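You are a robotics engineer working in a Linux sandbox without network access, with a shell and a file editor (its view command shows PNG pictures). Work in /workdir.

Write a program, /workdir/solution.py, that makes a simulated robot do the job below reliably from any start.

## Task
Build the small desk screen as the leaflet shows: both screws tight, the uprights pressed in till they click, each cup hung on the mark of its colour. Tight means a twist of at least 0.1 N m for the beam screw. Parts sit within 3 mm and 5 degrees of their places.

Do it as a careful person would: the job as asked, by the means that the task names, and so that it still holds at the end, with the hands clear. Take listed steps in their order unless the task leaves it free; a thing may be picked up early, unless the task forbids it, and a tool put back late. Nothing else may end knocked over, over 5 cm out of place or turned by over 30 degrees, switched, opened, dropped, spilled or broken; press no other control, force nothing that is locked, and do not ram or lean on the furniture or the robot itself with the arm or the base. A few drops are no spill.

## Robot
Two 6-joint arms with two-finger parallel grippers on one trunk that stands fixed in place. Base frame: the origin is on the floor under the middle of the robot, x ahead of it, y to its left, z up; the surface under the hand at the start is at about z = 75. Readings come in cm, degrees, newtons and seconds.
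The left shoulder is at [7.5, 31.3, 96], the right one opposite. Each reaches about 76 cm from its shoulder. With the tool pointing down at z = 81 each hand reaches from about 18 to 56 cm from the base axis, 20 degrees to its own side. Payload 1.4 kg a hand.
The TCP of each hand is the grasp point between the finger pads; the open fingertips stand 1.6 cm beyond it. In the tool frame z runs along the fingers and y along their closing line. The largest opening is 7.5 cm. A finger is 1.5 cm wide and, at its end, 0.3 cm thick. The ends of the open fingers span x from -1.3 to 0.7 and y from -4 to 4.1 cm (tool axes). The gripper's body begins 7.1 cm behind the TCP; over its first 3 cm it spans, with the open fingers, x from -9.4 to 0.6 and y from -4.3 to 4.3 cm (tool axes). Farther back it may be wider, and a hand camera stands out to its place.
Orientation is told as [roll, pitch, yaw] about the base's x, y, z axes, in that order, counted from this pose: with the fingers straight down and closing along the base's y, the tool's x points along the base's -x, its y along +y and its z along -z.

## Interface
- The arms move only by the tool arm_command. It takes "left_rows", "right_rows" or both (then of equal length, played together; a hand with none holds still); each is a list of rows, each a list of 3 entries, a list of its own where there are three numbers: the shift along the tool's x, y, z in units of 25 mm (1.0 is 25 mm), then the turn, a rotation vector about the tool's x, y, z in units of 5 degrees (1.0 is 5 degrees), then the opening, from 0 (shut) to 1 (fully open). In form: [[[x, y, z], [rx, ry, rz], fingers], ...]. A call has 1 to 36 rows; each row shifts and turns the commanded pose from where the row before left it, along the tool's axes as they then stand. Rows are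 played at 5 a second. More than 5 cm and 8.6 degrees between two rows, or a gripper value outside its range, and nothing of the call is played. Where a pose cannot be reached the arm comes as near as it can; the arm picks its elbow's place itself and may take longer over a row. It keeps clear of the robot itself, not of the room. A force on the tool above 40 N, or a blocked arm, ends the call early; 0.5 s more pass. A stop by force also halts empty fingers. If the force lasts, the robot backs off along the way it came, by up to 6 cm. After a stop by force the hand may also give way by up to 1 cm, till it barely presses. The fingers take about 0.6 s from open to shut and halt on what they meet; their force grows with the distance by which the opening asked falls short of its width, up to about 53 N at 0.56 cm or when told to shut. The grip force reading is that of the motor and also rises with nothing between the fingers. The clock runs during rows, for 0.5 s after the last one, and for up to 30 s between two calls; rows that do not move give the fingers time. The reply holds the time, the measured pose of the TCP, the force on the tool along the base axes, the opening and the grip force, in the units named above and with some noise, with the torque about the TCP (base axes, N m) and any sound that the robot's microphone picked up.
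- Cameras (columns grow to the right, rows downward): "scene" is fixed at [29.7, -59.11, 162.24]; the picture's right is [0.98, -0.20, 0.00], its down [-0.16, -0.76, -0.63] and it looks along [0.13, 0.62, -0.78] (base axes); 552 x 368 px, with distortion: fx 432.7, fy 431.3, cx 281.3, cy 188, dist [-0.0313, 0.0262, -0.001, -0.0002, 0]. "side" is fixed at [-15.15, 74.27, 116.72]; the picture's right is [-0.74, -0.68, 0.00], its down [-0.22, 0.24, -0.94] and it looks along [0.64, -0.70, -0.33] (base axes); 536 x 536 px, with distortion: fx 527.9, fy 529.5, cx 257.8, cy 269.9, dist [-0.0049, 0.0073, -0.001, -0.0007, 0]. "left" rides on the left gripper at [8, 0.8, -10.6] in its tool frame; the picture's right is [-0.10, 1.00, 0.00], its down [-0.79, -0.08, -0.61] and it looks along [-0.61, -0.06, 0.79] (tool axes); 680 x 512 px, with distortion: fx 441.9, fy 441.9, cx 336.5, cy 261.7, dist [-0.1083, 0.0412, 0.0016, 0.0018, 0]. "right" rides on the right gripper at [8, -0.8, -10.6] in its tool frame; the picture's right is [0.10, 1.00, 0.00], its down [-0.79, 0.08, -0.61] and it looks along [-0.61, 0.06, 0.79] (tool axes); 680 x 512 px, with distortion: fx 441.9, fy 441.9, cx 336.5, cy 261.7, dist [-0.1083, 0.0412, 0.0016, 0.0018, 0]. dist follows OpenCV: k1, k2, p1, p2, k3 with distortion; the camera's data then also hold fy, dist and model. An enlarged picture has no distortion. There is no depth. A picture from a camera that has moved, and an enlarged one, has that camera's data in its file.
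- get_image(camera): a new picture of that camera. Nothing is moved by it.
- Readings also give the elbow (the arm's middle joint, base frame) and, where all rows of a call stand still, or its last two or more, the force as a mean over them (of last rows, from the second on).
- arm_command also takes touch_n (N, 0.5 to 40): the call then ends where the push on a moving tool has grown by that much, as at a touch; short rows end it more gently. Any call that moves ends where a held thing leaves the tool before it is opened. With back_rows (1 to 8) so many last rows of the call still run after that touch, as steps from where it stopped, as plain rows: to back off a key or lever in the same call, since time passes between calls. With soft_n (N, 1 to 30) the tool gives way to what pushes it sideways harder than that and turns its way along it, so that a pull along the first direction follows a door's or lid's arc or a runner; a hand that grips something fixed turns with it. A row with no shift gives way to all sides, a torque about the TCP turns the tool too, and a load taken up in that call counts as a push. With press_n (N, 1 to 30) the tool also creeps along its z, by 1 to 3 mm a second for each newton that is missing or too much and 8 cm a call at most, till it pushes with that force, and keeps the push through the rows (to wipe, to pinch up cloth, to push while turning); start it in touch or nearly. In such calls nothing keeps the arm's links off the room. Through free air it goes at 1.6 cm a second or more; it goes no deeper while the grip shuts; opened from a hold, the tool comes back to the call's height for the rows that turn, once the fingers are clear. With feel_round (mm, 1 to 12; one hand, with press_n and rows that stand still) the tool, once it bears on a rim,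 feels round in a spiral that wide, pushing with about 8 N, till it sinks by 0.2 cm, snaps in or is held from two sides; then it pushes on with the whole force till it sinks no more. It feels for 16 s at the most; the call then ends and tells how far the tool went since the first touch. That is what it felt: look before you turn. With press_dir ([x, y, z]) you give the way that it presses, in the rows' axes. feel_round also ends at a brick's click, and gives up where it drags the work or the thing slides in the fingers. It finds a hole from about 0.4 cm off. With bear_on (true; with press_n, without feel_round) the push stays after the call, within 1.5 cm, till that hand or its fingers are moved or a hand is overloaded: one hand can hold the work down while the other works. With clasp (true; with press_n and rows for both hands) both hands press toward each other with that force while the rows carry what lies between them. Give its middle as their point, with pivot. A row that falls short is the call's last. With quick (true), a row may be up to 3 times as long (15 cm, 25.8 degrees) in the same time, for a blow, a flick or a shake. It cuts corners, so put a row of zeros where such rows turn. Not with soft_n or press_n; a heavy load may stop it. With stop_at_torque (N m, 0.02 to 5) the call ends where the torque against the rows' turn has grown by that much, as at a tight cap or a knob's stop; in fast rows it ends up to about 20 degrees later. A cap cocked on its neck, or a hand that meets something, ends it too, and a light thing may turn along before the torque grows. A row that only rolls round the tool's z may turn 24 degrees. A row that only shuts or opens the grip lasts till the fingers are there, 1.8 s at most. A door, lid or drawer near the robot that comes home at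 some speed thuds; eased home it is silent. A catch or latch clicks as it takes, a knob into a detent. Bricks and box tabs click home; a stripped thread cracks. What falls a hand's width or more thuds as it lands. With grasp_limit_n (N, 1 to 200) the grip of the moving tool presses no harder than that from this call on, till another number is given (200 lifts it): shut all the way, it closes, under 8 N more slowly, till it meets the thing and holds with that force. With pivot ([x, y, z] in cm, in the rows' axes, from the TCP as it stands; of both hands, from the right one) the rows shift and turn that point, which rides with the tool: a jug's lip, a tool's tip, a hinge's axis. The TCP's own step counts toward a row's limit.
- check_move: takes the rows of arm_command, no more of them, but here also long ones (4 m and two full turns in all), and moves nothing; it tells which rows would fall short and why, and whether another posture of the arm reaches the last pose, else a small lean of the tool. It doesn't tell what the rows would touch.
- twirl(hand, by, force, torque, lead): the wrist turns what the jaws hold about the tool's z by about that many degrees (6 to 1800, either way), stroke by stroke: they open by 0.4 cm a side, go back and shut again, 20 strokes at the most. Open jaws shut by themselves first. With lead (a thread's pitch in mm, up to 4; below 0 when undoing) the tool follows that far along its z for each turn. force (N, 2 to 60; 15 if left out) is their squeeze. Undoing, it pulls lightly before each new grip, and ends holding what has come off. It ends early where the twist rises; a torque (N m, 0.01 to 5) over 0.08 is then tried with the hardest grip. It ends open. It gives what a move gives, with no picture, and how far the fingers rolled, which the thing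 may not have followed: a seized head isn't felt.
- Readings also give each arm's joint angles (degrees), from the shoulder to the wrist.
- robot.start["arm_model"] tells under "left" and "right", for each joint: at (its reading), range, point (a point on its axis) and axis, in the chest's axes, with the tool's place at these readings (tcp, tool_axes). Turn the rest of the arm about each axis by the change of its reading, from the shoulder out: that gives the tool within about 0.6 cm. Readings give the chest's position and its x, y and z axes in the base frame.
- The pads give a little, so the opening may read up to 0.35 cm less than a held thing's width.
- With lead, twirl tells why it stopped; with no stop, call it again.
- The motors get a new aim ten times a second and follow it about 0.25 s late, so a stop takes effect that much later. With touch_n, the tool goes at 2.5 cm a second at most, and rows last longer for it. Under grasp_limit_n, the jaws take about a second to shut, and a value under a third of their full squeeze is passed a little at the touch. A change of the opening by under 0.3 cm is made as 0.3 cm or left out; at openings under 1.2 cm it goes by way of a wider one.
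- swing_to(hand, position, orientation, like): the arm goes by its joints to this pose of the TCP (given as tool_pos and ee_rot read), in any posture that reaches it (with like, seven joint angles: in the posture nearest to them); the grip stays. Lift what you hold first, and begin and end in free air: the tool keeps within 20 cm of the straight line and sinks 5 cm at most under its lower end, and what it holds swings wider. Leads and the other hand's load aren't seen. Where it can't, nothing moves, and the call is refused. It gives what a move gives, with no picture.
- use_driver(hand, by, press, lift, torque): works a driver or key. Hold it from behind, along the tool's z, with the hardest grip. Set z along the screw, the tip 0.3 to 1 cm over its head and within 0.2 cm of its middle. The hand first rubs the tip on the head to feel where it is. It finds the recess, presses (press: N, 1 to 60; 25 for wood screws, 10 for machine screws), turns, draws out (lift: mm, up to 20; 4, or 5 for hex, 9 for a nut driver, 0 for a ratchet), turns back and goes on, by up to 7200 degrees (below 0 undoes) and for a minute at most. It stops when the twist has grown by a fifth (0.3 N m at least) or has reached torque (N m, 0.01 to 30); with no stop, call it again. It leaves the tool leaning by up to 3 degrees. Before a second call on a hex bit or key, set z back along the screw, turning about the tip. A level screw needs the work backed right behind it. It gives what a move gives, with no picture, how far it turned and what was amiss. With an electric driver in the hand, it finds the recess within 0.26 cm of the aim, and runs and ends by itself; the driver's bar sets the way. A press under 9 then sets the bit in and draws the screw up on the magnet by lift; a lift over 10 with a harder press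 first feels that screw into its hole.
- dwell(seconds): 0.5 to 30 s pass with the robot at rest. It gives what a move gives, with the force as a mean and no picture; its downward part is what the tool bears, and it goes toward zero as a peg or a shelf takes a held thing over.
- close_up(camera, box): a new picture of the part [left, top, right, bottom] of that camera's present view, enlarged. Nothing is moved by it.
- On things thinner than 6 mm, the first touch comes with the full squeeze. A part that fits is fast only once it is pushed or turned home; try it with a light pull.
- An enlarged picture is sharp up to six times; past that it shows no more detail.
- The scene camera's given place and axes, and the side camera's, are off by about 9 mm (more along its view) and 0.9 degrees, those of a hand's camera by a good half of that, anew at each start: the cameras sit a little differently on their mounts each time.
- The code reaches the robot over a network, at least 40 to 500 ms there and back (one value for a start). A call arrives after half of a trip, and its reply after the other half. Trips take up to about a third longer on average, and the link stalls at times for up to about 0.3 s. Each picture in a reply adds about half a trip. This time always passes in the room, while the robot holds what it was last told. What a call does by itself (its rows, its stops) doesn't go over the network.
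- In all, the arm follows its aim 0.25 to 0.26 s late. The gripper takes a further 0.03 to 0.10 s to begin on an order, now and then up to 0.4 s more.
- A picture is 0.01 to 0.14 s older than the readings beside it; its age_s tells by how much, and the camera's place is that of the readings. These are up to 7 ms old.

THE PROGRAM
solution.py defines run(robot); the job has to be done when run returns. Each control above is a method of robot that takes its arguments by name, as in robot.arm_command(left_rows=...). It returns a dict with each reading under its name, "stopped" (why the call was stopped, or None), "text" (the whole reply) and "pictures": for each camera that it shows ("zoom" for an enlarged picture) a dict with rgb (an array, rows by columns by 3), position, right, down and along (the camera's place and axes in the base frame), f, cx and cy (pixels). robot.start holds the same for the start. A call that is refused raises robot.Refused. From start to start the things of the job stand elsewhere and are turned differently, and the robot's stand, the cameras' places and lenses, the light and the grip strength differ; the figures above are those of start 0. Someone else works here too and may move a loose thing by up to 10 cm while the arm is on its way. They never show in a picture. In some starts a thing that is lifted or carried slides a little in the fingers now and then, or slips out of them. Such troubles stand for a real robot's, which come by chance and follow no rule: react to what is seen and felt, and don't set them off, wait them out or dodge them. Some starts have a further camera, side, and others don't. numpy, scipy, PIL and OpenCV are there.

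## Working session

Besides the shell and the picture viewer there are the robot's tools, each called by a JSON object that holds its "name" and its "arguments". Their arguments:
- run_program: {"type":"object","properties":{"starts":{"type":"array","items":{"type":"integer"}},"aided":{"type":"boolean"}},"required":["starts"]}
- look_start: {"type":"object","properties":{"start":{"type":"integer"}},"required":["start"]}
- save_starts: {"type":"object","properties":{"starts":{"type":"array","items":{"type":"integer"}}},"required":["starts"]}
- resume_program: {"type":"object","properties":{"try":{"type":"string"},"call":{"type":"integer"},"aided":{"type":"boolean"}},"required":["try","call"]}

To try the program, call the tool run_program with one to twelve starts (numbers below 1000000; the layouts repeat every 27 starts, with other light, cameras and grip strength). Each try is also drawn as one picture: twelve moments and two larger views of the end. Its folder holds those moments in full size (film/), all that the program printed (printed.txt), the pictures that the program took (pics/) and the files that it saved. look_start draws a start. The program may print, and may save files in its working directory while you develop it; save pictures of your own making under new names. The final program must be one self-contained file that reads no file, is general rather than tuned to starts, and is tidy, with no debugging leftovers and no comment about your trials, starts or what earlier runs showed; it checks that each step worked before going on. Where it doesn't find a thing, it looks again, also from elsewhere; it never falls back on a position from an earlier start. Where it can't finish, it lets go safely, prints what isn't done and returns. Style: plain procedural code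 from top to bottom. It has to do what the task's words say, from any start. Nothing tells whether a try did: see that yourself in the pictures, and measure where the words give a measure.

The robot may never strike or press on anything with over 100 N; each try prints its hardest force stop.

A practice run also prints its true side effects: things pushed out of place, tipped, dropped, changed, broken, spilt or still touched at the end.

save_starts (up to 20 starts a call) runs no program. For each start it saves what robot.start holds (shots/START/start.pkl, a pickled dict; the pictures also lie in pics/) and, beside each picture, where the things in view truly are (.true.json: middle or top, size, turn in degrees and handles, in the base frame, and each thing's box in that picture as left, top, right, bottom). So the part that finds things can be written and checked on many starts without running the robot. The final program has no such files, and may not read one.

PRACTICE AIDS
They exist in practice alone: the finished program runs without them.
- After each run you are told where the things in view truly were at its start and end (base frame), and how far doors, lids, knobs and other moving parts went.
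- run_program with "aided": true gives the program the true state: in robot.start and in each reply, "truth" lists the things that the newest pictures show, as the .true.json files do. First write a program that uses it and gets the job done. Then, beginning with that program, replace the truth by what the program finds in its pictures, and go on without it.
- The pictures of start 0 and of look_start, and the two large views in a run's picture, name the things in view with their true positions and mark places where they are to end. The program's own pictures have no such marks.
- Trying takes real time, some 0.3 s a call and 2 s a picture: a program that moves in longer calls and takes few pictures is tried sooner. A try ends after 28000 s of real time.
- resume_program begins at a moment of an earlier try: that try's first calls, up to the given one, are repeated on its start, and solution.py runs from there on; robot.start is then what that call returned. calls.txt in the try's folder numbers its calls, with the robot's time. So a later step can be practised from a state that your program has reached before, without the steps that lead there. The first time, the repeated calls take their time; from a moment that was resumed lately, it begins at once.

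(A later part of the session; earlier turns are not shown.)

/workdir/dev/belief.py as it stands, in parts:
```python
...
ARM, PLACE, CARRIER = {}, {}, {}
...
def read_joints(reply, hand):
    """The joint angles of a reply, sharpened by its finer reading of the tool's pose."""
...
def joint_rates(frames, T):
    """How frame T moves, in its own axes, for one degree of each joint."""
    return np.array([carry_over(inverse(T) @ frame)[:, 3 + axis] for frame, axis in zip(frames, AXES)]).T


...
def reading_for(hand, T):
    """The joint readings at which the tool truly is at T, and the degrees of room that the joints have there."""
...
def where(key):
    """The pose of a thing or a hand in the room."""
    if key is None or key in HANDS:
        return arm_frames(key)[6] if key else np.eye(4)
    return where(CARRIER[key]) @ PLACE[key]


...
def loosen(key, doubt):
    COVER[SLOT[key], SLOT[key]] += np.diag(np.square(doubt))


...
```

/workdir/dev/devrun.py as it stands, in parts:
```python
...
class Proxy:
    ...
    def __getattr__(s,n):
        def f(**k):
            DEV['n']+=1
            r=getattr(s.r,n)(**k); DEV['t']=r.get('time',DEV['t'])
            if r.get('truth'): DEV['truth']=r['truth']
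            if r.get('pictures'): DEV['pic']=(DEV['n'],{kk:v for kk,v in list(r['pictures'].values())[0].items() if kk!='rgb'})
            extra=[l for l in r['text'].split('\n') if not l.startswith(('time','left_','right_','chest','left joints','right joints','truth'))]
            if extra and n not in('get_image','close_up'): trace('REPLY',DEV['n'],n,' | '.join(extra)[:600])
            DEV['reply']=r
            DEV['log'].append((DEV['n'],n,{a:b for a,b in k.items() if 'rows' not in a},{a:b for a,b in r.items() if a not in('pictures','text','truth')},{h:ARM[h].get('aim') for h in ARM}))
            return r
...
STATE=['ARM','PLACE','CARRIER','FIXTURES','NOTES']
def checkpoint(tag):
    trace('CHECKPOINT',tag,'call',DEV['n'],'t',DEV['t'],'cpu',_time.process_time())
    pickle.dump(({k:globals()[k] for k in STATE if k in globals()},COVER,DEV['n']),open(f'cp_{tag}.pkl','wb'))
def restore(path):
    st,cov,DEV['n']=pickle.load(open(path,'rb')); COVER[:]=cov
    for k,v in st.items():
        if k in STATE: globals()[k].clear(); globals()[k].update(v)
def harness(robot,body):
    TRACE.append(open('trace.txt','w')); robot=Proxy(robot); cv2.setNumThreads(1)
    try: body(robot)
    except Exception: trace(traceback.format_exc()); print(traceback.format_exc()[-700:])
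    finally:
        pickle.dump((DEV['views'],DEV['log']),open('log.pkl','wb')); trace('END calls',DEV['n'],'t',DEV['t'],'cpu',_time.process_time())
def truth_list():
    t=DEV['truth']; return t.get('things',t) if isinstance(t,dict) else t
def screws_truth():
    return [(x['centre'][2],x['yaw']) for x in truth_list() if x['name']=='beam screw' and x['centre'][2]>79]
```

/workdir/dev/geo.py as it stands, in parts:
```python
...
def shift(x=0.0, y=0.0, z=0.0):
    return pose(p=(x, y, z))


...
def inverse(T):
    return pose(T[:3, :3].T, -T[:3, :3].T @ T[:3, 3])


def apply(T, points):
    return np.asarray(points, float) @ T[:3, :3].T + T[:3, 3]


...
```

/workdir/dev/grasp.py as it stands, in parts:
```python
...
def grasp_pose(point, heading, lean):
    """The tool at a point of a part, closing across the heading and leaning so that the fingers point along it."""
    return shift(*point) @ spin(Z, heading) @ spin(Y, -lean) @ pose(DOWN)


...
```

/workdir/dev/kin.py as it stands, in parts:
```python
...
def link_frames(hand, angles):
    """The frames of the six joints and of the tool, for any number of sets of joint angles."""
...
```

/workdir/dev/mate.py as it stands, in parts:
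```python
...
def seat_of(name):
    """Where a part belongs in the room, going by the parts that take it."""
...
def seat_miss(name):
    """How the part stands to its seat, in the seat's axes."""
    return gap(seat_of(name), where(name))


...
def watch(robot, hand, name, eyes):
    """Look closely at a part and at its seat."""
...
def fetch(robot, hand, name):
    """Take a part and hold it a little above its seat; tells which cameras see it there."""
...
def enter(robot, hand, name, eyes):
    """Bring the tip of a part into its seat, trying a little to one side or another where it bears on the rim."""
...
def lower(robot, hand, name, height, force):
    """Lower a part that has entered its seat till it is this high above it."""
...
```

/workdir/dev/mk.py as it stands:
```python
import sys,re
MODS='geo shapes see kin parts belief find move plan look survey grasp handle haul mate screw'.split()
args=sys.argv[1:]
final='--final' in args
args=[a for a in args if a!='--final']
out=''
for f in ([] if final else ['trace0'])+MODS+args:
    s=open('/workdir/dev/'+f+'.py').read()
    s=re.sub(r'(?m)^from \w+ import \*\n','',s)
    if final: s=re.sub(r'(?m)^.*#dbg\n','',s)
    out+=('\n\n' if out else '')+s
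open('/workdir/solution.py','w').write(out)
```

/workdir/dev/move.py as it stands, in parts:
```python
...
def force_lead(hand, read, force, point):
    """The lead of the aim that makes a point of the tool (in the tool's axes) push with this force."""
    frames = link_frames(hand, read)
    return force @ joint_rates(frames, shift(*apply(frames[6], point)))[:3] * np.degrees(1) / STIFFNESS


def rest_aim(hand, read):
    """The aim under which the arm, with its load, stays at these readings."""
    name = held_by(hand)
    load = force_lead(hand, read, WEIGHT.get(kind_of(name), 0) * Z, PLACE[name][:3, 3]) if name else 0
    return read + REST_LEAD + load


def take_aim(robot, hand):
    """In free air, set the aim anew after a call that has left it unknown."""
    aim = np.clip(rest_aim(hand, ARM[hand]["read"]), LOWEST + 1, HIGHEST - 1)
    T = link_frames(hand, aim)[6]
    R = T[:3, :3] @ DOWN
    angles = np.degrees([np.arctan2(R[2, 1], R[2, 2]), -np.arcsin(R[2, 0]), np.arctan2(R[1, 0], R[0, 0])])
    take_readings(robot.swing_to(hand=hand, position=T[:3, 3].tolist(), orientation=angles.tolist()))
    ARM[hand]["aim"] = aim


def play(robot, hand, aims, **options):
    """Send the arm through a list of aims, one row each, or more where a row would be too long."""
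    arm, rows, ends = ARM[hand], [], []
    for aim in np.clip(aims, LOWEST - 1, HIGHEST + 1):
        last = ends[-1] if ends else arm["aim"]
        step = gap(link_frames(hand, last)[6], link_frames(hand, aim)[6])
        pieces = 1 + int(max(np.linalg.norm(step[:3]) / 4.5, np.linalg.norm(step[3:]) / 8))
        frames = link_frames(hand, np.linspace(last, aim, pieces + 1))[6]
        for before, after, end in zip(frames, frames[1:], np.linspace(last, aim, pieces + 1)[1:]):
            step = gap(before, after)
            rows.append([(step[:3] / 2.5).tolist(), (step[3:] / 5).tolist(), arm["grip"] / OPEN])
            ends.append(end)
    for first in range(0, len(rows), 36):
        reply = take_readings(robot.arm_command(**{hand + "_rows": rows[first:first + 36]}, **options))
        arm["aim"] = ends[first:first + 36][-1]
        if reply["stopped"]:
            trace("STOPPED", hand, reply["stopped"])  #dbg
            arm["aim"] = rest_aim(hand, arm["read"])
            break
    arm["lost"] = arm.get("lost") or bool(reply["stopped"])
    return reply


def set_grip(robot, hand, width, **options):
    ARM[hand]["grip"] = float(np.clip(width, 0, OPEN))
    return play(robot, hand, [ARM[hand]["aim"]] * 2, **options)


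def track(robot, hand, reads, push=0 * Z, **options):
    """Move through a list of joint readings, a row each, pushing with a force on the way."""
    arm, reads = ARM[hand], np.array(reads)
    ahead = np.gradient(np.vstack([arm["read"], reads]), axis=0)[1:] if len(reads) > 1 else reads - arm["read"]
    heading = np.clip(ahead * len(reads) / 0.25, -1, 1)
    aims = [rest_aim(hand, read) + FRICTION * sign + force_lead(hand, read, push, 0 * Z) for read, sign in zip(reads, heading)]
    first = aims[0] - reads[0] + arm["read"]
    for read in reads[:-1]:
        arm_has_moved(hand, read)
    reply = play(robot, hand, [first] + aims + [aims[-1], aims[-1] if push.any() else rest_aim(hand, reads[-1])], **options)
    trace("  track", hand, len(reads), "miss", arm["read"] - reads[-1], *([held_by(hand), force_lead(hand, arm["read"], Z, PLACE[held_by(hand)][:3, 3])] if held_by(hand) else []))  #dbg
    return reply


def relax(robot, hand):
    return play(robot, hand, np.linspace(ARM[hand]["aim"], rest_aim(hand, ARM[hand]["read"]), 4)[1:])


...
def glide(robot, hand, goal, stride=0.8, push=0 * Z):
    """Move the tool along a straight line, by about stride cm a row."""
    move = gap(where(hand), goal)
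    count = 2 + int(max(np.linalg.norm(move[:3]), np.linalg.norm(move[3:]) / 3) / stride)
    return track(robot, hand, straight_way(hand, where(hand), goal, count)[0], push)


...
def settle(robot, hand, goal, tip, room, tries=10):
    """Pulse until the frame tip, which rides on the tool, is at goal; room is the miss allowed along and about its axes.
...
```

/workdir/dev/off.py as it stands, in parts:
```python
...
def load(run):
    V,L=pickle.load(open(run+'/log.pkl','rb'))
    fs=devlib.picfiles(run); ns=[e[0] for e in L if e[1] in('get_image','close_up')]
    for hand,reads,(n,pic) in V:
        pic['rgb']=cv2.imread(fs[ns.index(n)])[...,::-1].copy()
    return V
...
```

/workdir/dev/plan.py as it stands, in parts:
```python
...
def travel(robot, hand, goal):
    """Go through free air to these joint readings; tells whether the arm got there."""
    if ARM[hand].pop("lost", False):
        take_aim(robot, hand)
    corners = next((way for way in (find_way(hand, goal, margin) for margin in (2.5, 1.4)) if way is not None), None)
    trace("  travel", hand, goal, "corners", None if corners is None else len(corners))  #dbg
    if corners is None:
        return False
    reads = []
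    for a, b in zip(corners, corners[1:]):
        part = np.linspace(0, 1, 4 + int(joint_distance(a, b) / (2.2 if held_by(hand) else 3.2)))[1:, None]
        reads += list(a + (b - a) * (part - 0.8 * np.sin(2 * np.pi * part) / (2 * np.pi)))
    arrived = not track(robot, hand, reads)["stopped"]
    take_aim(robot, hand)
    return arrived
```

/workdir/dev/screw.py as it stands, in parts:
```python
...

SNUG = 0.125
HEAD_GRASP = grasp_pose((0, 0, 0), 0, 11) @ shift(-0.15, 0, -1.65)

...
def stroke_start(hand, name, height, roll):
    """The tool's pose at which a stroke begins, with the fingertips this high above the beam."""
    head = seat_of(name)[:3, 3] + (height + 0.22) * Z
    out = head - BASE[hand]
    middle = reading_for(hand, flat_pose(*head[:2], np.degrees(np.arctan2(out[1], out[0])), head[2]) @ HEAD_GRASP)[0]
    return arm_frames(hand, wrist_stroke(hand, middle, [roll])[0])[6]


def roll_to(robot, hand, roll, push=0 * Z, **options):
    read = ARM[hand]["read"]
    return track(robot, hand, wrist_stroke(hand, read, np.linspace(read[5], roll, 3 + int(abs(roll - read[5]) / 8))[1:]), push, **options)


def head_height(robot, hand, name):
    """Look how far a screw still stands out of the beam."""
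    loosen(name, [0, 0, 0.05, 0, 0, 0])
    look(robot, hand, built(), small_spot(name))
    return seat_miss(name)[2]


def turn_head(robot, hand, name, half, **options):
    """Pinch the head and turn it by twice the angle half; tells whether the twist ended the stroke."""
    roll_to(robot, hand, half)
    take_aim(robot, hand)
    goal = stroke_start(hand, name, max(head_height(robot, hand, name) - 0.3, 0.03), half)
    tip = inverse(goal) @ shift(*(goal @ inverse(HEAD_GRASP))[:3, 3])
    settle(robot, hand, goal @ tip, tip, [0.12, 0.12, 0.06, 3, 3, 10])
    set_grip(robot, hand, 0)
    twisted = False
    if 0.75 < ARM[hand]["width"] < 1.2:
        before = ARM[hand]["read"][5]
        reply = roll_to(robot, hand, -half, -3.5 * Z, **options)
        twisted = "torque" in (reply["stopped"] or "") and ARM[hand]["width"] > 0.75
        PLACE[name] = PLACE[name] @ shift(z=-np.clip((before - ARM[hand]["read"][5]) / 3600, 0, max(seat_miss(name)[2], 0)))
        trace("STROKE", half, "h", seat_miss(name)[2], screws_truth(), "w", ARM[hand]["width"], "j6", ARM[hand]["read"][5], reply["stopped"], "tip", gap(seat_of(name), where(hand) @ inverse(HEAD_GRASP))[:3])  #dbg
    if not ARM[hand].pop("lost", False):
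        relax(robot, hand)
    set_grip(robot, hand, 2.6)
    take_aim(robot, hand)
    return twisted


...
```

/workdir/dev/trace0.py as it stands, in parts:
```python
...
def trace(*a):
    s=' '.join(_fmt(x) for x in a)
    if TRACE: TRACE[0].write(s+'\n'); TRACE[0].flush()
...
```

```bash
cd /workdir/dev; W=170 ./tv 028 "track\|settle\|STOPPED\|REPLY"
```

```text
  travel right [-35.00 0.00 105.00 65.00 0.00 0.00] corners 2
  grasp left screw 1 merit 7.84 8.00 5.20 at [0.00 0.00 1.55] lean 0.00 1.10
  travel left [-3.42 47.61 56.61 74.55 -0.42 -14.48] corners 3
  is there screw 1 0.90 0.53
  is there screw 1 0.90 0.47
  gripped screw 1 0.95 1.10 [0.00 0.00 -0.02 0.14 -0.20 -0.04]
  in hand screw 1 [0.02 0.05 -0.01 0.84 1.99 -0.06] 0.95
  travel left [-28.19 55.99 47.44 77.31 -2.55 -31.84] corners 3
  viewpoint right [46.35 9.80 81.58] 5 [31.37 -3.72 100.51] 1.65 1.00
  travel right [21.91 19.39 124.53 0.90 36.02 -100.20] corners 2
  watch left screw 1 0.96 [-0.05 0.20 4.63 0.31 0.11 0.52]
  watch right screw 1 0.91 [-0.07 0.13 4.74 0.57 0.10 0.54]
  watch left screw 1 0.95 [-0.06 0.03 2.34 0.12 0.04 0.33]
  watch right screw 1 0.87 [-0.07 0.02 2.36 0.21 0.08 0.34]
  watch left screw 1 0.95 [-0.05 -0.03 2.16 -0.03 0.03 0.68]
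  watch right screw 1 0.96 [-0.06 -0.03 2.18 0.02 0.06 0.69]
  watch left screw 1 0.95 [0.00 0.02 2.35 -0.15 1.13 -0.78]
  watch right screw 1 0.94 [-0.00 0.03 2.37 -0.09 1.17 -0.78]
  watch left screw 1 0.94 [0.10 0.09 2.23 0.11 0.89 -1.40]
  watch right screw 1 0.94 [0.09 0.09 2.23 0.15 0.91 -1.40]
  watch left screw 1 0.95 [-0.03 0.03 2.21 -0.03 1.18 -1.49]
  watch right screw 1 0.94 [-0.03 0.03 2.22 -0.02 1.20 -1.48]
   dip 0.20 [-0.00 -0.05 2.15 -0.20 1.14 -1.48]
   dip 0.60 [0.02 -0.11 1.87 -0.50 1.02 -1.49]
   dip 1.00 [0.03 -0.15 1.66 -0.71 0.92 -1.48]
  watch left screw 1 0.94 [0.04 -0.12 1.67 -0.68 0.96 -1.52]
  watch right screw 1 0.53 [0.04 -0.12 1.67 -0.65 0.98 -1.52]
ENTER screw 1 0 False [0.04 -0.12 1.67 -0.65 0.98 -1.52]
LOWER [0.10 -0.03 0.44 -0.42 0.50 -0.80]
  travel right [-35.00 0.00 105.00 65.00 0.00 0.00] corners 2
CHECKPOINT in_screw 1 call 466 t 692.30 cpu 14.43
  travel left [-25.64 41.61 74.98 56.11 11.10 60.00] corners 3
STROKE 60 h 0.34 ((80.90 16.00)) w 0.95 j6 -59.69 None tip [0.06 0.07 0.15]
STROKE 60 h 0.32 ((80.80 -103.00)) w 0.95 j6 -59.67 None tip [-0.00 0.01 0.15]
STROKE 60 h 0.31 ((80.80 138.00)) w 0.95 j6 -59.70 None tip [0.01 0.04 0.13]
STROKE 60 h 0.27 ((80.80 19.00)) w 0.95 j6 -59.81 None tip [0.01 -0.02 0.10]
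STROKE 60 h 0.25 ((80.70 -103.00)) w 0.95 j6 -59.91 None tip [0.02 -0.02 0.11]
STROKE 60 h 0.22 ((80.70 138.00)) w 0.95 j6 -59.88 None tip [-0.01 -0.03 0.12]
STROKE 60 h 0.18 ((80.70 19.00)) w 0.95 j6 -59.80 None tip [0.06 0.04 0.10]
STROKE 60 h 0.16 ((80.60 -102.00)) w 0.95 j6 -59.51 None tip [-0.02 -0.06 0.09]
STROKE 60 h 0.13 ((80.60 138.00)) w 0.95 j6 -59.61 None tip [0.02 -0.00 0.06]
STROKE 60 h 0.09 ((80.60 19.00)) w 0.95 j6 -59.52 None tip [0.01 -0.04 0.05]
STROKE 60 h 0.06 ((80.50 -103.00)) w 0.95 j6 -59.82 None tip [0.06 0.05 0.06]
STROKE 60 h 0.01 ((80.50 137.00)) w 0.95 j6 -59.79 None tip [0.08 0.00 0.08]
STROKE 60 h 0.00 ((80.50 18.00)) w 0.92 j6 -59.60 None tip [0.05 0.01 0.10]
STROKE 60 h -0.01 ((80.40 -105.00)) w 0.89 j6 -59.86 None tip [0.05 0.02 0.10]
STROKE 60 h -0.05 ((80.40 134.00)) w 0.92 j6 -59.41 None tip [0.02 -0.05 0.09]
STROKE 60 h -0.07 ((80.40 65.00)) w 0.92 j6 -59.29 None tip [-0.02 -0.11 0.06]
STROKE 60 h -0.08 ((80.40 63.00)) w 0.92 j6 -59.71 None tip [-0.01 -0.06 0.06]
STROKE 60 h -0.08 ((80.40 62.00)) w 0.89 j6 -34.08 stopped in row 16 (left hand): the torque grew by the amount asked; the commanded pose is now the measured one tip [0.0
STROKE 20 h -0.05 ((80.40 62.00)) w 0.89 j6 -19.19 None tip [0.04 0.07 0.10]
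STROKE 25 h -0.04 ((80.40 61.00)) w 0.89 j6 -24.38 None tip [0.08 0.05 0.08]
STROKE 60 h -0.07 ((80.40 59.00)) w 0.92 j6 -41.31 stopped in row 17 (left hand): the torque grew by the amount asked; the commanded pose is now the measured one tip [0.2
STROKE 20 h -0.03 ((80.40 59.00)) w 0.92 j6 -19.01 None tip [0.10 0.25 0.16]
STROKE 25 h 0.00 ((80.40 59.00)) w 0.89 j6 -24.91 None tip [0.12 0.05 0.17]
STROKE 60 h -0.05 ((80.40 58.00)) w 0.92 j6 -59.31 None tip [0.01 -0.11 0.07]
STROKE 60 h -0.06 ((80.40 58.00)) w 0.89 j6 -60.41 None tip [-0.15 -0.29 0.07]
STROKE 60 h -0.06 ((80.40 57.00)) w 0.92 j6 -42.59 stopped in row 17 (left hand): the torque grew by the amount asked; the commanded pose is now the measured one tip [0.0
STROKE 20 h -0.01 ((80.40 57.00)) w 0.92 j6 -19.59 None tip [0.09 -0.07 0.14]
STROKE 25 h 0.00 ((80.40 57.00)) w 0.92 j6 -12.89 stopped in row 8 (left hand): the torque grew by the amount asked; the commanded pose is now the measured one tip [0.07 
CHECKPOINT done_screw 1 call 769 t 1167.60 cpu 40.88
  grasp left screw 2 merit 7.84 8.00 5.20 at [0.00 0.00 1.55] lean 0.00 1.10
  travel left [-2.36 37.75 59.86 81.20 -0.30 -85.35] corners 2
  is there screw 2 0.87 0.50
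  is there screw 2 0.88 0.60
  gripped screw 2 0.95 1.10 [0.03 -0.02 0.06 0.18 0.18 0.02]
  in hand screw 2 [-0.00 -0.01 0.04 0.81 -0.43 0.03] 0.95
  travel left [-51.71 44.25 68.08 66.79 -2.42 1.55] corners 3
  viewpoint right [30.85 -2.86 81.55] 3 [16.07 -22.33 96.86] 2.18 1.00
  travel right [-6.72 8.69 144.75 36.47 48.05 -34.45] corners 2
  watch left screw 2 0.94 [-0.21 0.04 4.37 0.82 0.23 -0.28]
  watch right screw 2 0.98 [-0.25 -0.07 4.58 1.26 0.13 -0.24]
  watch left screw 2 0.90 [-0.04 0.11 2.41 0.22 0.42 0.07]
  watch right screw 2 0.96 [-0.05 0.12 2.43 0.30 0.44 0.07]
  watch left screw 2 0.94 [0.06 0.09 2.35 0.12 0.39 0.12]
  watch right screw 2 0.78 [0.06 0.10 2.36 0.16 0.40 0.13]
   dip 0.20 [0.05 0.08 2.23 0.02 0.39 0.14]
   dip 0.60 [0.05 0.00 1.99 -0.33 0.40 0.15]
   dip 1.00 [0.04 -0.09 1.57 -0.84 0.41 0.18]
  watch left screw 2 0.91 [0.06 -0.12 1.53 -0.93 0.46 0.12]
  watch right screw 2 0.79 [0.06 -0.12 1.53 -0.93 0.46 0.12]
ENTER screw 2 0 True [0.06 -0.12 1.53 -0.93 0.46 0.12]
LOWER [0.09 -0.03 0.53 -0.23 0.18 -0.03]
  travel right [-35.00 0.00 105.00 65.00 0.00 0.00] corners 2
CHECKPOINT in_screw 2 call 819 t 1236.50 cpu 50.31
  travel left [-52.17 32.54 89.35 50.42 10.61 60.00] corners 3
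STROKE 60 h 0.36 ((80.90 84.00) (80.40 57.00)) w 0.95 j6 -59.63 None tip [0.16 0.09 0.18]
STROKE 60 h 0.35 ((80.80 -39.00) (80.40 57.00)) w 0.95 j6 -59.48 None tip [0.17 0.09 0.13]
STROKE 60 h 0.33 ((80.80 -159.00) (80.40 57.00)) w 0.95 j6 -59.82 None tip [0.11 0.09 0.13]
STROKE 60 h 0.30 ((80.80 83.00) (80.40 57.00)) w 0.95 j6 -59.63 None tip [0.08 0.10 0.11]
STROKE 60 h 0.27 ((80.70 -39.00) (80.40 57.00)) w 0.95 j6 -59.71 None tip [-0.02 0.03 0.09]
STROKE 60 h 0.23 ((80.70 -159.00) (80.40 57.00)) w 0.95 j6 -59.69 None tip [0.06 0.05 0.09]
STROKE 60 h 0.19 ((80.70 83.00) (80.40 57.00)) w 0.95 j6 -59.62 None tip [-0.03 0.03 0.09]
STROKE 60 h 0.16 ((80.60 -39.00) (80.40 57.00)) w 0.95 j6 -59.60 None tip [0.01 0.04 0.12]
STROKE 60 h 0.12 ((80.60 -161.00) (80.40 57.00)) w 0.95 j6 -59.71 None tip [0.03 -0.01 0.12]
STROKE 60 h 0.09 ((80.60 80.00) (80.40 57.00)) w 0.95 j6 -59.90 None tip [0.07 0.06 0.12]
STROKE 60 h 0.05 ((80.50 -40.00) (80.40 57.00)) w 0.95 j6 -59.80 None tip [0.11 0.05 0.12]
STROKE 60 h 0.02 ((80.50 -162.00) (80.40 57.00)) w 0.92 j6 -59.79 None tip [0.08 0.06 0.16]
STROKE 60 h 0.00 ((80.50 78.00) (80.40 57.00)) w 0.92 j6 -59.72 None tip [0.10 0.06 0.13]
STROKE 60 h -0.01 ((80.40 -45.00) (80.40 57.00)) w 0.89 j6 -59.60 None tip [0.09 0.03 0.13]
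STROKE 60 h -0.05 ((80.40 -169.00) (80.40 57.00)) w 0.89 j6 -58.91 None tip [0.24 0.16 0.14]
STROKE 60 h -0.06 ((80.40 143.00) (80.40 57.00)) w 0.92 j6 -58.80 None tip [-0.08 -0.07 0.09]
STROKE 60 h -0.06 ((80.40 141.00) (80.40 57.00)) w 0.92 j6 -59.21 None tip [-0.13 -0.07 0.14]
STROKE 60 h -0.06 ((80.40 141.00) (80.40 57.00)) w 0.89 j6 -58.81 None tip [-0.02 -0.02 0.14]
STROKE 60 h -0.06 ((80.40 140.00) (80.40 57.00)) w 0.89 j6 -58.80 None tip [0.20 -0.03 0.13]
STROKE 60 h -0.08 ((80.40 139.00) (80.40 57.00)) w 0.89 j6 -58.62 None tip [0.03 -0.02 0.13]
STROKE 60 h -0.08 ((80.40 139.00) (80.40 58.00)) w 0.89 j6 -59.28 None tip [-0.10 -0.10 0.10]
STROKE 60 h -0.07 ((80.40 138.00) (80.40 58.00)) w 0.89 j6 -59.60 None tip [-0.15 -0.13 0.14]
STROKE 60 h -0.07 ((80.40 138.00) (80.40 58.00)) w 0.89 j6 -59.62 None tip [-0.16 -0.16 0.13]
STROKE 60 h -0.07 ((80.40 138.00) (80.40 58.00)) w 0.89 j6 -59.62 None tip [-0.18 -0.14 0.15]
STROKE 60 h -0.07 ((80.40 137.00) (80.40 58.00)) w 0.89 j6 -59.72 None tip [-0.18 -0.12 0.11]
STROKE 60 h -0.08 ((80.40 137.00) (80.40 58.00)) w 0.00 j6 -58.12 stopped in row 18 (left hand): the held thing left the tool; the commanded pose is now the measured one 
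STROKE 60 h -0.09 ((80.40 137.00) (80.40 58.00)) w 0.89 j6 -59.32 None tip [-0.12 -0.09 0.13]
STROKE 60 h -0.08 ((80.40 137.00) (80.40 58.00)) w 0.89 j6 -59.29 None tip [-0.22 -0.13 0.14]
STROKE 60 h -0.08 ((80.40 136.00) (80.40 58.00)) w 0.89 j6 -59.50 None tip [-0.15 -0.15 0.14]
STROKE 60 h -0.08 ((80.40 136.00) (80.40 58.00)) w 0.89 j6 -59.39 None tip [-0.21 -0.14 0.15]
STROKE 60 h -0.08 ((80.40 136.00) (80.40 58.00)) w 0.89 j6 -59.32 None tip [-0.14 -0.15 0.17]
STROKE 60 h -0.08 ((80.40 136.00) (80.40 58.00)) w 0.89 j6 -59.21 None tip [-0.06 -0.17 0.11]
CHECKPOINT done_screw 2 call 1273 t 1948.50 cpu 86.78
END calls 1273 t 1948.50 cpu 86.80
```

```bash
cd /workdir/dev; cat > t12.py <<'EOF'
from devrun import *
import sys
np.set_printoptions(precision=2,suppress=True,linewidth=190)
views,log=pickle.load(open(sys.argv[1]+'/log.pkl','rb'))
hand='left'
for i,(n,name,k,r,aim) in enumerate(log[:-1]):
    if name!='arm_command' or 'left_tool_pos' not in r: continue
    read=read_joints(r,hand); a=log[i+1][4][hand]
    prev=[l for l in log[:i] if 'left_tool_pos' in l[3]]
    if not prev: continue
    moved=read-read_joints(prev[-1][3],hand)
    if abs(moved[5])<15 or abs(moved[:3]).max()>2 or r['stopped']: continue
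    fr=link_frames(hand,read); J=joint_rates(fr,shift(*fr[6][:3,3]))
    F=np.array(r[hand+'_ft_force']); T=np.array(r[hand+'_ft_torque'])
    tau=F@J[:3]*np.degrees(1)/100+T@J[3:]
    piv=(fr[6]@inverse(HEAD_GRASP))[:3,3]
    Tz=(T+np.cross((fr[6][:3,3]-piv)/100,F))[2]
    if moved[5]<0 or n%3==0: print(n,round(moved[5]),'lead',a-read,'tau',tau,'F',F,'Tz %.2f'%Tz)
EOF
python3 t12.py ../runs/028_start0 | tail -48
```

```text
737 -120 lead [-0.02  0.87  0.34  0.53 -1.25 -0.2 ] tau [ 0.15 -1.2  -0.44  0.2   0.16 -0.04] F [-0.8  0.9  3. ] Tz -0.06
741 120 lead [ 0.07 -0.18 -0.02 -0.1   0.66  0.72] tau [ 0.04  0.03  0.48  0.46 -0.02 -0.15] F [-1.6  1.1  0.5] Tz -0.08
750 59 lead [ 0.   -0.12 -0.14 -0.24  0.44  0.7 ] tau [ 0.31 -0.16 -0.02  0.08  0.04 -0.05] F [0.1 0.8 0.5] Tz -0.03
756 -39 lead [-0.07  0.84  0.43  0.78 -0.71 -1.03] tau [-0.01 -1.08 -0.07  0.5   0.04  0.13] F [-2.2  0.8  3.1] Tz 0.10
833 -120 lead [ 0.1   0.75  0.42  1.02 -0.04 -0.97] tau [ 0.01 -0.89 -0.56 -0.02  0.01  0.03] F [ 0.  -0.1  2.3] Tz 0.03
837 119 lead [-0.09 -0.19  0.01  0.14  0.61  0.73] tau [-0.47  0.17 -0.3  -0.39 -0.16  0.02] F [ 0.1 -1.8 -1. ] Tz -0.06
845 -118 lead [ 0.01  0.85  0.27  1.09 -0.1  -1.12] tau [-0.03 -1.44 -1.07 -0.18  0.06  0.02] F [ 0.3 -0.7  3.5] Tz 0.05
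849 119 lead [ 0.11 -0.25  0.03  0.17  0.29  0.38] tau [-0.14 -0.39 -0.74 -0.5  -0.09  0.04] F [ 0.9 -1.6  0.3] Tz -0.05
856 -119 lead [-0.02  0.83  0.3   1.05 -0.16 -0.78] tau [-0.38 -1.07 -0.55  0.12 -0.1   0.09] F [-1.  -0.4  3. ] Tz 0.05
867 -119 lead [ 0.03  0.81  0.28  1.08 -0.13 -0.98] tau [-0.26 -1.13 -0.34  0.33 -0.04  0.09] F [-1.3  0.6  3.4] Tz 0.02
879 -119 lead [ 0.01  0.83  0.38  0.88 -0.78 -0.9 ] tau [-0.23 -1.02 -0.84 -0.23  0.02  0.04] F [-0.1 -1.1  2.3] Tz 0.08
891 -119 lead [ 0.07  0.78  0.33  0.99 -0.56 -0.92] tau [-0.52 -0.45  0.03  0.27 -0.13  0.11] F [-1.8  0.1  1.5] Tz 0.05
902 -119 lead [ 0.02  0.73  0.34  1.04 -0.78 -0.99] tau [ 0.01 -1.45 -1.15 -0.26  0.1   0.02] F [ 0.5 -0.9  3.4] Tz 0.07
906 119 lead [ 0.   -0.18  0.   -0.16  0.33  0.61] tau [-0.17  0.08  0.04 -0.   -0.06 -0.05] F [-0.2 -0.2 -0.2] Tz -0.06
913 -119 lead [-0.    0.77  0.33  1.01 -0.72 -1.01] tau [-0.31 -1.34 -1.1  -0.27 -0.08  0.01] F [ 0.  -1.4  3.1] Tz 0.04
926 -119 lead [ 0.03  0.75  0.33  0.94 -0.71 -0.9 ] tau [-0.64 -0.72 -0.06  0.31 -0.17  0.1 ] F [-2.2  0.2  2.2] Tz 0.04
930 119 lead [ 0.05 -0.21  0.01  0.14  0.43  0.51] tau [ 0.01 -0.11 -0.03  0.02  0.   -0.04] F [0.  0.2 0.3] Tz -0.04
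936 -119 lead [-0.03  0.74  0.36  0.93 -0.53 -0.71] tau [-0.08 -0.93 -0.37  0.13  0.03  0.05] F [-0.7  0.5  2.5] Tz 0.03
947 -119 lead [-0.    0.84  0.24  1.02 -0.32 -0.81] tau [ 0.25 -1.01 -0.38  0.18  0.23  0.07] F [-0.2  1.   2.8] Tz 0.07
951 119 lead [ 0.05 -0.2   0.01 -0.33  0.46  0.7 ] tau [ 0.12  0.13  0.43  0.3   0.01 -0.1 ] F [-0.5  1.4  0. ] Tz -0.05
962 -120 lead [ 0.03  0.81  0.35  0.96 -0.37 -0.81] tau [-0.37 -0.9  -0.1   0.36 -0.01  0.12] F [-1.9  0.8  2.7] Tz 0.07
966 119 lead [-0.03 -0.17 -0.05  0.13  0.47  0.67] tau [ 0.27  0.14  0.12  0.01  0.12 -0.06] F [ 0.5  0.6 -0.4] Tz -0.04
975 -119 lead [ 0.03  0.83  0.31  0.91 -0.35 -0.89] tau [ 0.14 -1.35 -0.72  0.09  0.1   0.05] F [0.  0.4 3.6] Tz 0.04
987 -119 lead [ 0.07  0.84  0.29  0.94 -0.51 -1.01] tau [-0.29 -0.47  0.15  0.36 -0.07  0.11] F [-1.7  0.9  1.6] Tz 0.06
1006 -118 lead [ 0.16  0.83  0.36  1.05  0.41 -1.7 ] tau [-0.11 -1.36 -1.   -0.19 -0.07  0.13] F [-0.1 -0.9  3.2] Tz 0.15
1025 -118 lead [ 0.07  0.83  0.23  1.01 -1.01 -1.82] tau [ 0.28 -0.4   0.31  0.51  0.06  0.32] F [-1.2  1.7  1.7] Tz 0.26
1029 118 lead [ 0.02 -0.23 -0.   -0.02  0.43  0.58] tau [ 0.09  0.41  0.44  0.18  0.03 -0.07] F [-0.2  0.8 -0.8] Tz -0.04
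1038 -119 lead [ 0.01  0.81  0.31  0.83 -1.09 -1.4 ] tau [ 0.4  -1.26 -0.76 -0.01  0.11  0.18] F [0.4 0.3 3.2] Tz 0.19
1048 -118 lead [ 0.04  0.78  0.37  0.85 -0.73 -1.8 ] tau [ 0.27 -1.06 -0.45  0.16  0.11  0.26] F [-0.4  0.6  2.9] Tz 0.25
1064 -119 lead [-0.05  0.76  0.41  0.67 -0.2  -1.81] tau [-0.26 -0.69 -0.2   0.16 -0.14  0.27] F [-1.5  0.   1.9] Tz 0.23
1068 118 lead [-0.04 -0.25  0.01  0.05  0.33  0.61] tau [-0.1  -0.07  0.11  0.12 -0.04 -0.04] F [-0.5  0.4  0.3] Tz -0.03
1074 -118 lead [ 0.1   0.79  0.34  0.8  -0.66 -2.  ] tau [ 0.1  -1.72 -1.32 -0.28  0.04  0.2 ] F [ 0.4 -1.1  4. ] Tz 0.24
1087 -119 lead [-0.05  0.87  0.24  0.65 -0.72 -1.34] tau [ 0.2  -1.04 -0.57  0.01  0.11  0.09] F [0.  0.4 2.6] Tz 0.10
1097 -119 lead [-0.04  0.81  0.32  0.44 -1.08 -1.02] tau [ 0.5  -0.85 -0.11  0.36  0.2   0.14] F [-0.2  1.8  2.6] Tz 0.11
1101 119 lead [-0.01 -0.2   0.01 -0.17  0.41  0.79] tau [ 0.09  0.05  0.34  0.28  0.01 -0.08] F [-0.5  1.2  0.2] Tz -0.04
1112 -119 lead [-0.06  0.85  0.29  0.5  -1.16 -1.  ] tau [ 0.04 -0.59 -0.01  0.28  0.    0.16] F [-1.   1.   1.8] Tz 0.12
1116 119 lead [-0.05 -0.27  0.02  0.02  0.44  0.8 ] tau [-0.13 -0.2  -0.34 -0.22 -0.03 -0.05] F [ 0.4 -0.7  0.2] Tz -0.09
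1131 -120 lead [-0.02  0.77  0.37  0.46 -1.28 -1.  ] tau [ 0.39 -0.5   0.04  0.29  0.17  0.13] F [-0.3  1.5  1.6] Tz 0.11
1150 -120 lead [-0.11  0.89  0.22  0.69 -1.25 -0.91] tau [ 0.01 -0.43  0.05  0.27  0.03  0.18] F [-1.   0.8  1.4] Tz 0.14
1187 -118 lead [ 0.03  0.84  0.32  0.43 -0.54 -1.3 ] tau [ 0.22 -0.97 -0.46  0.08  0.12  0.1 ] F [-0.1  0.6  2.5] Tz 0.10
1191 119 lead [-0.03 -0.19 -0.04  0.23  0.42  0.7 ] tau [-0.11 -0.1   0.03  0.07 -0.06 -0.03] F [-0.4  0.2  0.3] Tz -0.03
1201 -119 lead [ 0.12  0.76  0.37  0.72 -1.61 -1.33] tau [ 0.21 -1.1  -0.68 -0.04  0.11  0.1 ] F [0.2 0.1 2.7] Tz 0.12
1220 -120 lead [-0.09  0.8   0.29  0.82 -1.59 -1.12] tau [ 0.31 -0.46  0.05  0.28  0.17  0.14] F [-0.4  1.3  1.5] Tz 0.12
1224 119 lead [ 0.05 -0.19  0.02 -0.16  0.65  0.89] tau [ 0.42 -0.33 -0.51 -0.31  0.1  -0.03] F [ 1.6 -0.2  0.4] Tz -0.06
1237 -119 lead [ 0.05  0.84  0.32  0.48 -1.21 -1.24] tau [-0.03 -0.94 -0.42  0.11 -0.01  0.11] F [-0.6  0.3  2.5] Tz 0.09
1256 -119 lead [ 0.04  0.8   0.41  0.57 -1.25 -1.3 ] tau [ 0.39 -0.85 -0.46  0.01  0.16  0.09] F [0.4 0.6 2.1] Tz 0.11
1260 119 lead [ 0.03 -0.21  0.01 -0.33  0.41  0.9 ] tau [ 0.07 -0.01  0.33  0.31 -0.01 -0.14] F [-0.5  1.3  0.4] Tz -0.09
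1269 -119 lead [-0.06  0.81  0.26  0.36 -0.93 -1.41] tau [-0.45 -0.55 -0.14  0.14 -0.19  0.16] F [-1.6 -0.2  1.5] Tz 0.12
```

```bash
cd /workdir/dev; cat > x1.py <<'EOF'
def body(robot):
    global HEAD_GRASP
    restore('/workdir/runs/028_start0/cp_done_screw 2.pkl')
    hand,name='left','screw 2'
    for lean,x,push in [(11,0.15,3.5),(11,0.35,3.5),(11,0.5,3.5),(11,-0.1,3.5),(11,0.35,8),(11,0.35,0),(5,0.2,3.5),(0,0,3.5),(0,0.3,3.5),(0,0,8),(-5,-0.2,3.5),(18,0.45,3.5)]:
        HEAD_GRASP=grasp_pose((0,0,0),0,lean)@shift(-x,0,-1.65)
        half=24
        glide(robot,hand,stroke_start(hand,name,0.5,half),0.4); take_aim(robot,hand)
        head_height(robot,hand,name)
        goal=stroke_start(hand,name,-0.1,half)
        tip=inverse(goal)@shift(*(goal@inverse(HEAD_GRASP))[:3,3])
        settle(robot,hand,goal@tip,tip,[0.07,0.12,0.08,3,3,10],6)
        set_grip(robot,hand,0); w=ARM[hand]['width']; out=[]; tips=[]
        for roll in (8,-8,-24):
            r=roll_to(robot,hand,roll,-push*Z) if push else roll_to(robot,hand,roll,-0.01*Z)
            piv=(where(hand)@inverse(HEAD_GRASP))[:3,3]
            out.append((np.array(r[hand+'_ft_torque'])+np.cross((where(hand)[:3,3]-piv)/100,r[hand+'_ft_force']))[2]); 
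            tips.append(apply(inverse(where(hand)),seat_of(name)[:3,3])[[0,2]])
        trace('TEST',lean,x,push,'w',w,ARM[hand]['width'],'Tz',np.array(out),'head in tool',tips,screws_truth())
        ARM[hand].pop('lost',0); relax(robot,hand); set_grip(robot,hand,2.6); take_aim(robot,hand)
        glide(robot,hand,shift(z=0.7)@where(hand),0.4)
def run(robot): harness(robot,body)
EOF
python3 mk.py devrun x1
```

```text
(no output)
```

{"name": "resume_program", "arguments": {"try": "028_start0", "call": 1273, "aided": true}}

```text
start 0: the program ran to its end; ended at 2293 s after 208 calls; force stops 0; side effects: none; picture: runs/029_start0/film.png
truly, at the start (base frame, cm): screen foot middle [61.5, 7.0, 77.4], turned -90.0 degrees; round spacer middle [72.6, 31.4, 76.5], turned -164.0 degrees; round spacer middle [63.0, 36.4, 76.5], turned -167.0 degrees; short beam middle [42.4, -13.1, 76.2], turned -84.0 degrees; felt slat middle [34.7, 29.9, 77.8], turned -92.0 degrees; felt slat middle [38.5, 29.8, 77.8], turned -92.0 degrees; felt slat middle [30.9, 30.0, 77.8], turned -92.0 degrees; top rail middle [33.5, -12.7, 75.7], turned -92.0 degrees; pen cup middle [53.1, -14.9, 79.4], turned -84.0 degrees; clip cup middle [52.9, -22.1, 77.7], turned -92.0 degrees; note cup middle [52.6, -33.1, 78.4], turned -83.0 degrees; beam screw middle [49.5, 32.5, 77.2], turned 172.0 degrees; grooved upright middle [53.8, 41.5, 84.5], turned -98.0 degrees; beam screw middle [49.0, 28.5, 77.2], turned 172.0 degrees; grooved upright middle [53.0, 35.5, 84.5], turned -98.0 degrees; slat rest middle [34.7, 29.9, 76.0], turned -92.0 degrees
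truly, at the end (base frame, cm): screen foot middle [38.8, 4.1, 77.4], turned -140.0 degrees; round spacer middle [46.4, 10.5, 77.3], turned 75.0 degrees; round spacer middle [31.0, -2.2, 77.3], turned 78.0 degrees; short beam middle [38.8, 4.1, 80.0], turned -140.0 degrees; felt slat middle [34.7, 29.9, 77.8], turned -92.0 degrees; felt slat middle [38.5, 29.8, 77.8], turned -92.0 degrees; felt slat middle [30.9, 30.0, 77.8], turned -92.0 degrees; top rail middle [26.2, -31.1, 75.7], turned -86.0 degrees; pen cup middle [54.9, -43.8, 79.4], turned -89.0 degrees; clip cup middle [52.9, -22.1, 77.7], turned -92.0 degrees; note cup middle [52.6, -33.1, 78.4], turned -83.0 degrees; beam screw middle [31.0, -2.3, 80.4], turned 131.0 degrees; grooved upright middle [53.8, 41.5, 84.5], turned -98.0 degrees; beam screw middle [46.5, 10.5, 80.4], turned 58.0 degrees; grooved upright middle [53.0, 35.5, 84.5], turned -98.0 degrees; slat rest middle [34.7, 29.9, 76.0], turned -92.0 degrees
```

```bash
cd /workdir/dev; W=200 ./tv 029 "track\|settle\|STOPPED"
```

```text
TEST 11 0.15 3.50 w 0.89 0.92 Tz [0.23 0.20 0.35] head in tool ([0.09 1.78] [0.07 1.75] [0.05 1.72]) ((80.40 135.00) (80.40 58.00))
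TEST 11 0.35 3.50 w 0.89 0.92 Tz [0.19 0.20 0.33] head in tool ([0.29 1.77] [0.26 1.74] [0.25 1.72]) ((80.40 135.00) (80.40 58.00))
TEST 11 0.50 3.50 w 0.92 0.70 Tz [0.22 0.06 -0.06] head in tool ([0.61 1.71] [0.74 1.67] [0.95 1.60]) ((80.40 134.00) (80.40 58.00))
TEST 11 -0.10 3.50 w 0.89 0.92 Tz [0.20 0.19 0.27] head in tool ([-0.01 1.80] [0.03 1.77] [0.07 1.74]) ((80.40 134.00) (80.40 58.00))
TEST 11 0.35 8 w 0.89 0.92 Tz [0.19 0.22 0.33] head in tool ([0.13 1.71] [0.11 1.70] [0.09 1.68]) ((80.40 134.00) (80.40 58.00))
TEST 11 0.35 0 w 0.89 0.92 Tz [0.21 0.15 0.31] head in tool ([0.46 1.78] [0.43 1.79] [0.41 1.77]) ((80.40 133.00) (80.40 58.00))
TEST 5 0.20 3.50 w 0.89 0.92 Tz [0.19 0.19 0.33] head in tool ([0.20 1.78] [0.25 1.76] [0.31 1.71]) ((80.40 133.00) (80.40 58.00))
TEST 0 0 3.50 w 0.89 0.89 Tz [0.20 0.15 0.20] head in tool ([-0.01 1.84] [0.02 1.80] [0.12 1.75]) ((80.40 132.00) (80.40 58.00))
TEST 0 0.30 3.50 w 0.89 0.89 Tz [0.15 0.21 0.21] head in tool ([0.31 1.83] [0.35 1.80] [0.42 1.76]) ((80.40 132.00) (80.40 58.00))
TEST 0 0 8 w 0.89 0.89 Tz [0.19 0.18 0.22] head in tool ([-0.06 1.72] [-0.01 1.70] [-0.06 1.68]) ((80.40 131.00) (80.40 58.00))
TEST -5 -0.20 3.50 w 0.00 0.00 Tz [0.04 0.02 0.04] head in tool ([0.42 2.05] [0.41 2.04] [0.34 2.03]) ((80.40 131.00) (80.40 58.00))
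TEST 18 0.45 3.50 w 0.89 0.92 Tz [0.19 0.21 0.31] head in tool ([0.33 1.81] [0.28 1.80] [0.22 1.79]) ((80.40 131.00) (80.40 58.00))
END calls 1481 t 2293.40 cpu 11.74
```

```bash
cd /workdir/dev; python3 - <<'EOF'
s=open('screw.py').read()
s=s.replace("SNUG = 0.125\n","TIGHT = 0.115\nLONG_STROKE, SHORT_STROKE = (60, 0, -60), (24, 8, -8, -24)\n").replace("shift(-0.15, 0, -1.65)","shift(-0.25, 0, -1.65)")
s=s.replace("def roll_to(robot, hand, roll, push=0 * Z, **options):","def roll_to(robot, hand, roll, push=0 * Z):").replace("[1:]), push, **options)","[1:]), push)")
s=s[:s.index("def turn_head")]+'''def turn_head(robot, hand, name, rolls):
    """Pinch the head and turn it from the first of the rolls to the last; gives the twist that is felt at each."""
    roll_to(robot, hand, rolls[0])
    take_aim(robot, hand)
    goal = stroke_start(hand, name, max(head_height(robot, hand, name) - 0.3, 0), rolls[0])
    tip = inverse(goal) @ shift(*(goal @ inverse(HEAD_GRASP))[:3, 3])
    settle(robot, hand, goal @ tip, tip, [0.1, 0.12, 0.07, 3, 3, 10])
    set_grip(robot, hand, 0)
    twists = []
    for roll in rolls[1:]:
        if 0.75 < ARM[hand]["width"] < 1.2 and not ARM[hand]["lost"]:
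            reply = roll_to(robot, hand, roll, -3.5 * Z)
            lever = (where(hand) - seat_of(name))[:3, 3] / 100
            twists.append(reply[hand + "_ft_torque"][2] + np.cross(lever, reply[hand + "_ft_force"])[2])
    PLACE[name] = PLACE[name] @ shift(z=-np.clip((rolls[0] - ARM[hand]["read"][5]) / 3600, 0, max(seat_miss(name)[2], 0)))
    trace("STROKE", "h", seat_miss(name)[2], screws_truth(), "w", ARM[hand]["width"], np.array(twists), "head", apply(inverse(where(hand)), seat_of(name)[:3, 3]))  #dbg
    relax(robot, hand)
    set_grip(robot, hand, 2.6)
    take_aim(robot, hand)
    return twists


def tighten(robot, hand, name):
    """Turn a screw down till its head is on the beam and, in two strokes, resists with more than the twist asked for."""
    ARM[hand]["grip"] = 2.6
    if not travel(robot, hand, reading_for(hand, stroke_start(hand, name, 2.5, LONG_STROKE[0]))[0]):
        return False
    glide(robot, hand, stroke_start(hand, name, head_height(robot, hand, name), LONG_STROKE[0]), 0.4)
    running, excess, firm = [], [], 0
    for _ in range(30):
        near = max(excess, default=0) > TIGHT / 2 and seat_miss(name)[2] < 0.2
        twists = turn_head(robot, hand, name, SHORT_STROKE if near else LONG_STROKE)
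        running += twists * (len(running) < 12)
        excess = [twist - np.median(running) for twist in twists]
        firm += near and len(excess) == 3 and np.mean(excess) > TIGHT
        if firm == 2:
            break
    glide(robot, hand, shift(z=3) @ where(hand), 0.6)
    return firm > 0
'''
open('screw.py','w').write(s)
s=open('move.py').read()
s=s.replace('''    ARM[hand]["aim"] = aim
''','''    ARM[hand].update(aim=aim, lost=False)
''').replace('arm["lost"] = arm.get("lost") or bool(reply["stopped"])','arm["lost"] |= bool(reply["stopped"])')
s=s.replace("def track(robot, hand, reads, push=0 * Z, **options):","def track(robot, hand, reads, push=0 * Z):").replace("rest_aim(hand, reads[-1])], **options)","rest_aim(hand, reads[-1])])")
open('move.py','w').write(s)
s=open('plan.py').read()
s=s.replace('if ARM[hand].pop("lost", False):','if ARM[hand]["lost"]:')
open('plan.py','w').write(s)
s=open('devrun.py').read()
s=s.replace("        if k in STATE: globals()[k].clear(); globals()[k].update(v)\n","        if k in STATE: globals()[k].clear(); globals()[k].update(v)\n    for h in ARM: ARM[h].setdefault('lost',False)\n")
s=s.replace("startswith(('time',","startswith(('stops so far','time',")
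open('devrun.py','w').write(s)
EOF
cat > x1.py <<'EOF'
def tr(kind): return [(x['centre'],x['yaw'],x['tilt']) for x in truth_list() if x['name']==kind]
def body(robot):
    restore('/workdir/runs/028_start0/cp_done_screw 2.pkl')
    hand,name='left','upright 1'
    eyes=fetch(robot,hand,name); checkpoint('fetched')
    if not enter(robot,hand,name,eyes): return False
    lower(robot,hand,name,0.3,3); watch(robot,hand,name,eyes); checkpoint('lowered')
    for f in (6,10,14,18,22,26,30,34,38):
        read=ARM[hand]['read']
        aim=rest_aim(hand,read)+force_lead(hand,read,-f*Z,PLACE[name][:3,3])
        r=play(robot,hand,list(np.linspace(ARM[hand]['aim'],aim,5)[1:])+[aim]*2)
        loosen(name,[0.02,0.02,0.2,0.3,0.3,0.3])
        watch(robot,hand,name,eyes)
        trace('PRESS',f,np.array(r[hand+'_ft_force']),np.array(r[hand+'_ft_torque']),ARM[hand]['read']-read,tr('grooved upright'))
        if 'click' in r['text']: trace({k:v for k,v in r.items() if k not in ('truth','text','pictures') and not k.startswith(('left','right'))}); break
    relax(robot,hand); watch(robot,hand,name,eyes); checkpoint('pressed')
def run(robot): harness(robot,body)
EOF
python3 mk.py devrun x1
```

```text
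(no output)
```

{"name": "resume_program", "arguments": {"try": "028_start0", "call": 1273, "aided": true}}

```text
start 0: the program ran to its end; ended at 2064 s after 126 calls; force stops 0; side effects: screen upright1 is still touched; picture: runs/030_start0/film.png
truly, at the start (base frame, cm): screen foot middle [61.5, 7.0, 77.4], turned -90.0 degrees; round spacer middle [72.6, 31.4, 76.5], turned -164.0 degrees; round spacer middle [63.0, 36.4, 76.5], turned -167.0 degrees; short beam middle [42.4, -13.1, 76.2], turned -84.0 degrees; felt slat middle [34.7, 29.9, 77.8], turned -92.0 degrees; felt slat middle [38.5, 29.8, 77.8], turned -92.0 degrees; felt slat middle [30.9, 30.0, 77.8], turned -92.0 degrees; top rail middle [33.5, -12.7, 75.7], turned -92.0 degrees; pen cup middle [53.1, -14.9, 79.4], turned -84.0 degrees; clip cup middle [52.9, -22.1, 77.7], turned -92.0 degrees; note cup middle [52.6, -33.1, 78.4], turned -83.0 degrees; beam screw middle [49.5, 32.5, 77.2], turned 172.0 degrees; grooved upright middle [53.8, 41.5, 84.5], turned -98.0 degrees; beam screw middle [49.0, 28.5, 77.2], turned 172.0 degrees; grooved upright middle [53.0, 35.5, 84.5], turned -98.0 degrees; slat rest middle [34.7, 29.9, 76.0], turned -92.0 degrees
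truly, at the end (base frame, cm): screen foot middle [38.8, 4.1, 77.4], turned -140.0 degrees; round spacer middle [46.4, 10.5, 77.3], turned 75.0 degrees; round spacer middle [31.0, -2.2, 77.3], turned 78.0 degrees; short beam middle [38.8, 4.1, 80.0], turned -140.0 degrees; felt slat middle [34.7, 29.9, 77.8], turned -92.0 degrees; felt slat middle [38.5, 29.8, 77.8], turned -92.0 degrees; felt slat middle [30.9, 30.0, 77.8], turned -92.0 degrees; top rail middle [26.2, -31.1, 75.7], turned -86.0 degrees; pen cup middle [54.9, -43.8, 79.4], turned -89.0 degrees; clip cup middle [52.9, -22.1, 77.7], turned -92.0 degrees; note cup middle [52.6, -33.1, 78.4], turned -83.0 degrees; grooved upright middle [53.8, 41.5, 84.5], turned -98.0 degrees; beam screw middle [46.5, 10.5, 80.4], turned 58.0 degrees; grooved upright middle [52.0, 15.1, 87.9], turned -140.0 degrees; fittings block middle [51.5, 35.5, 76.1], turned -98.0 degrees; slat rest middle [34.7, 29.9, 76.0], turned -92.0 degrees
```

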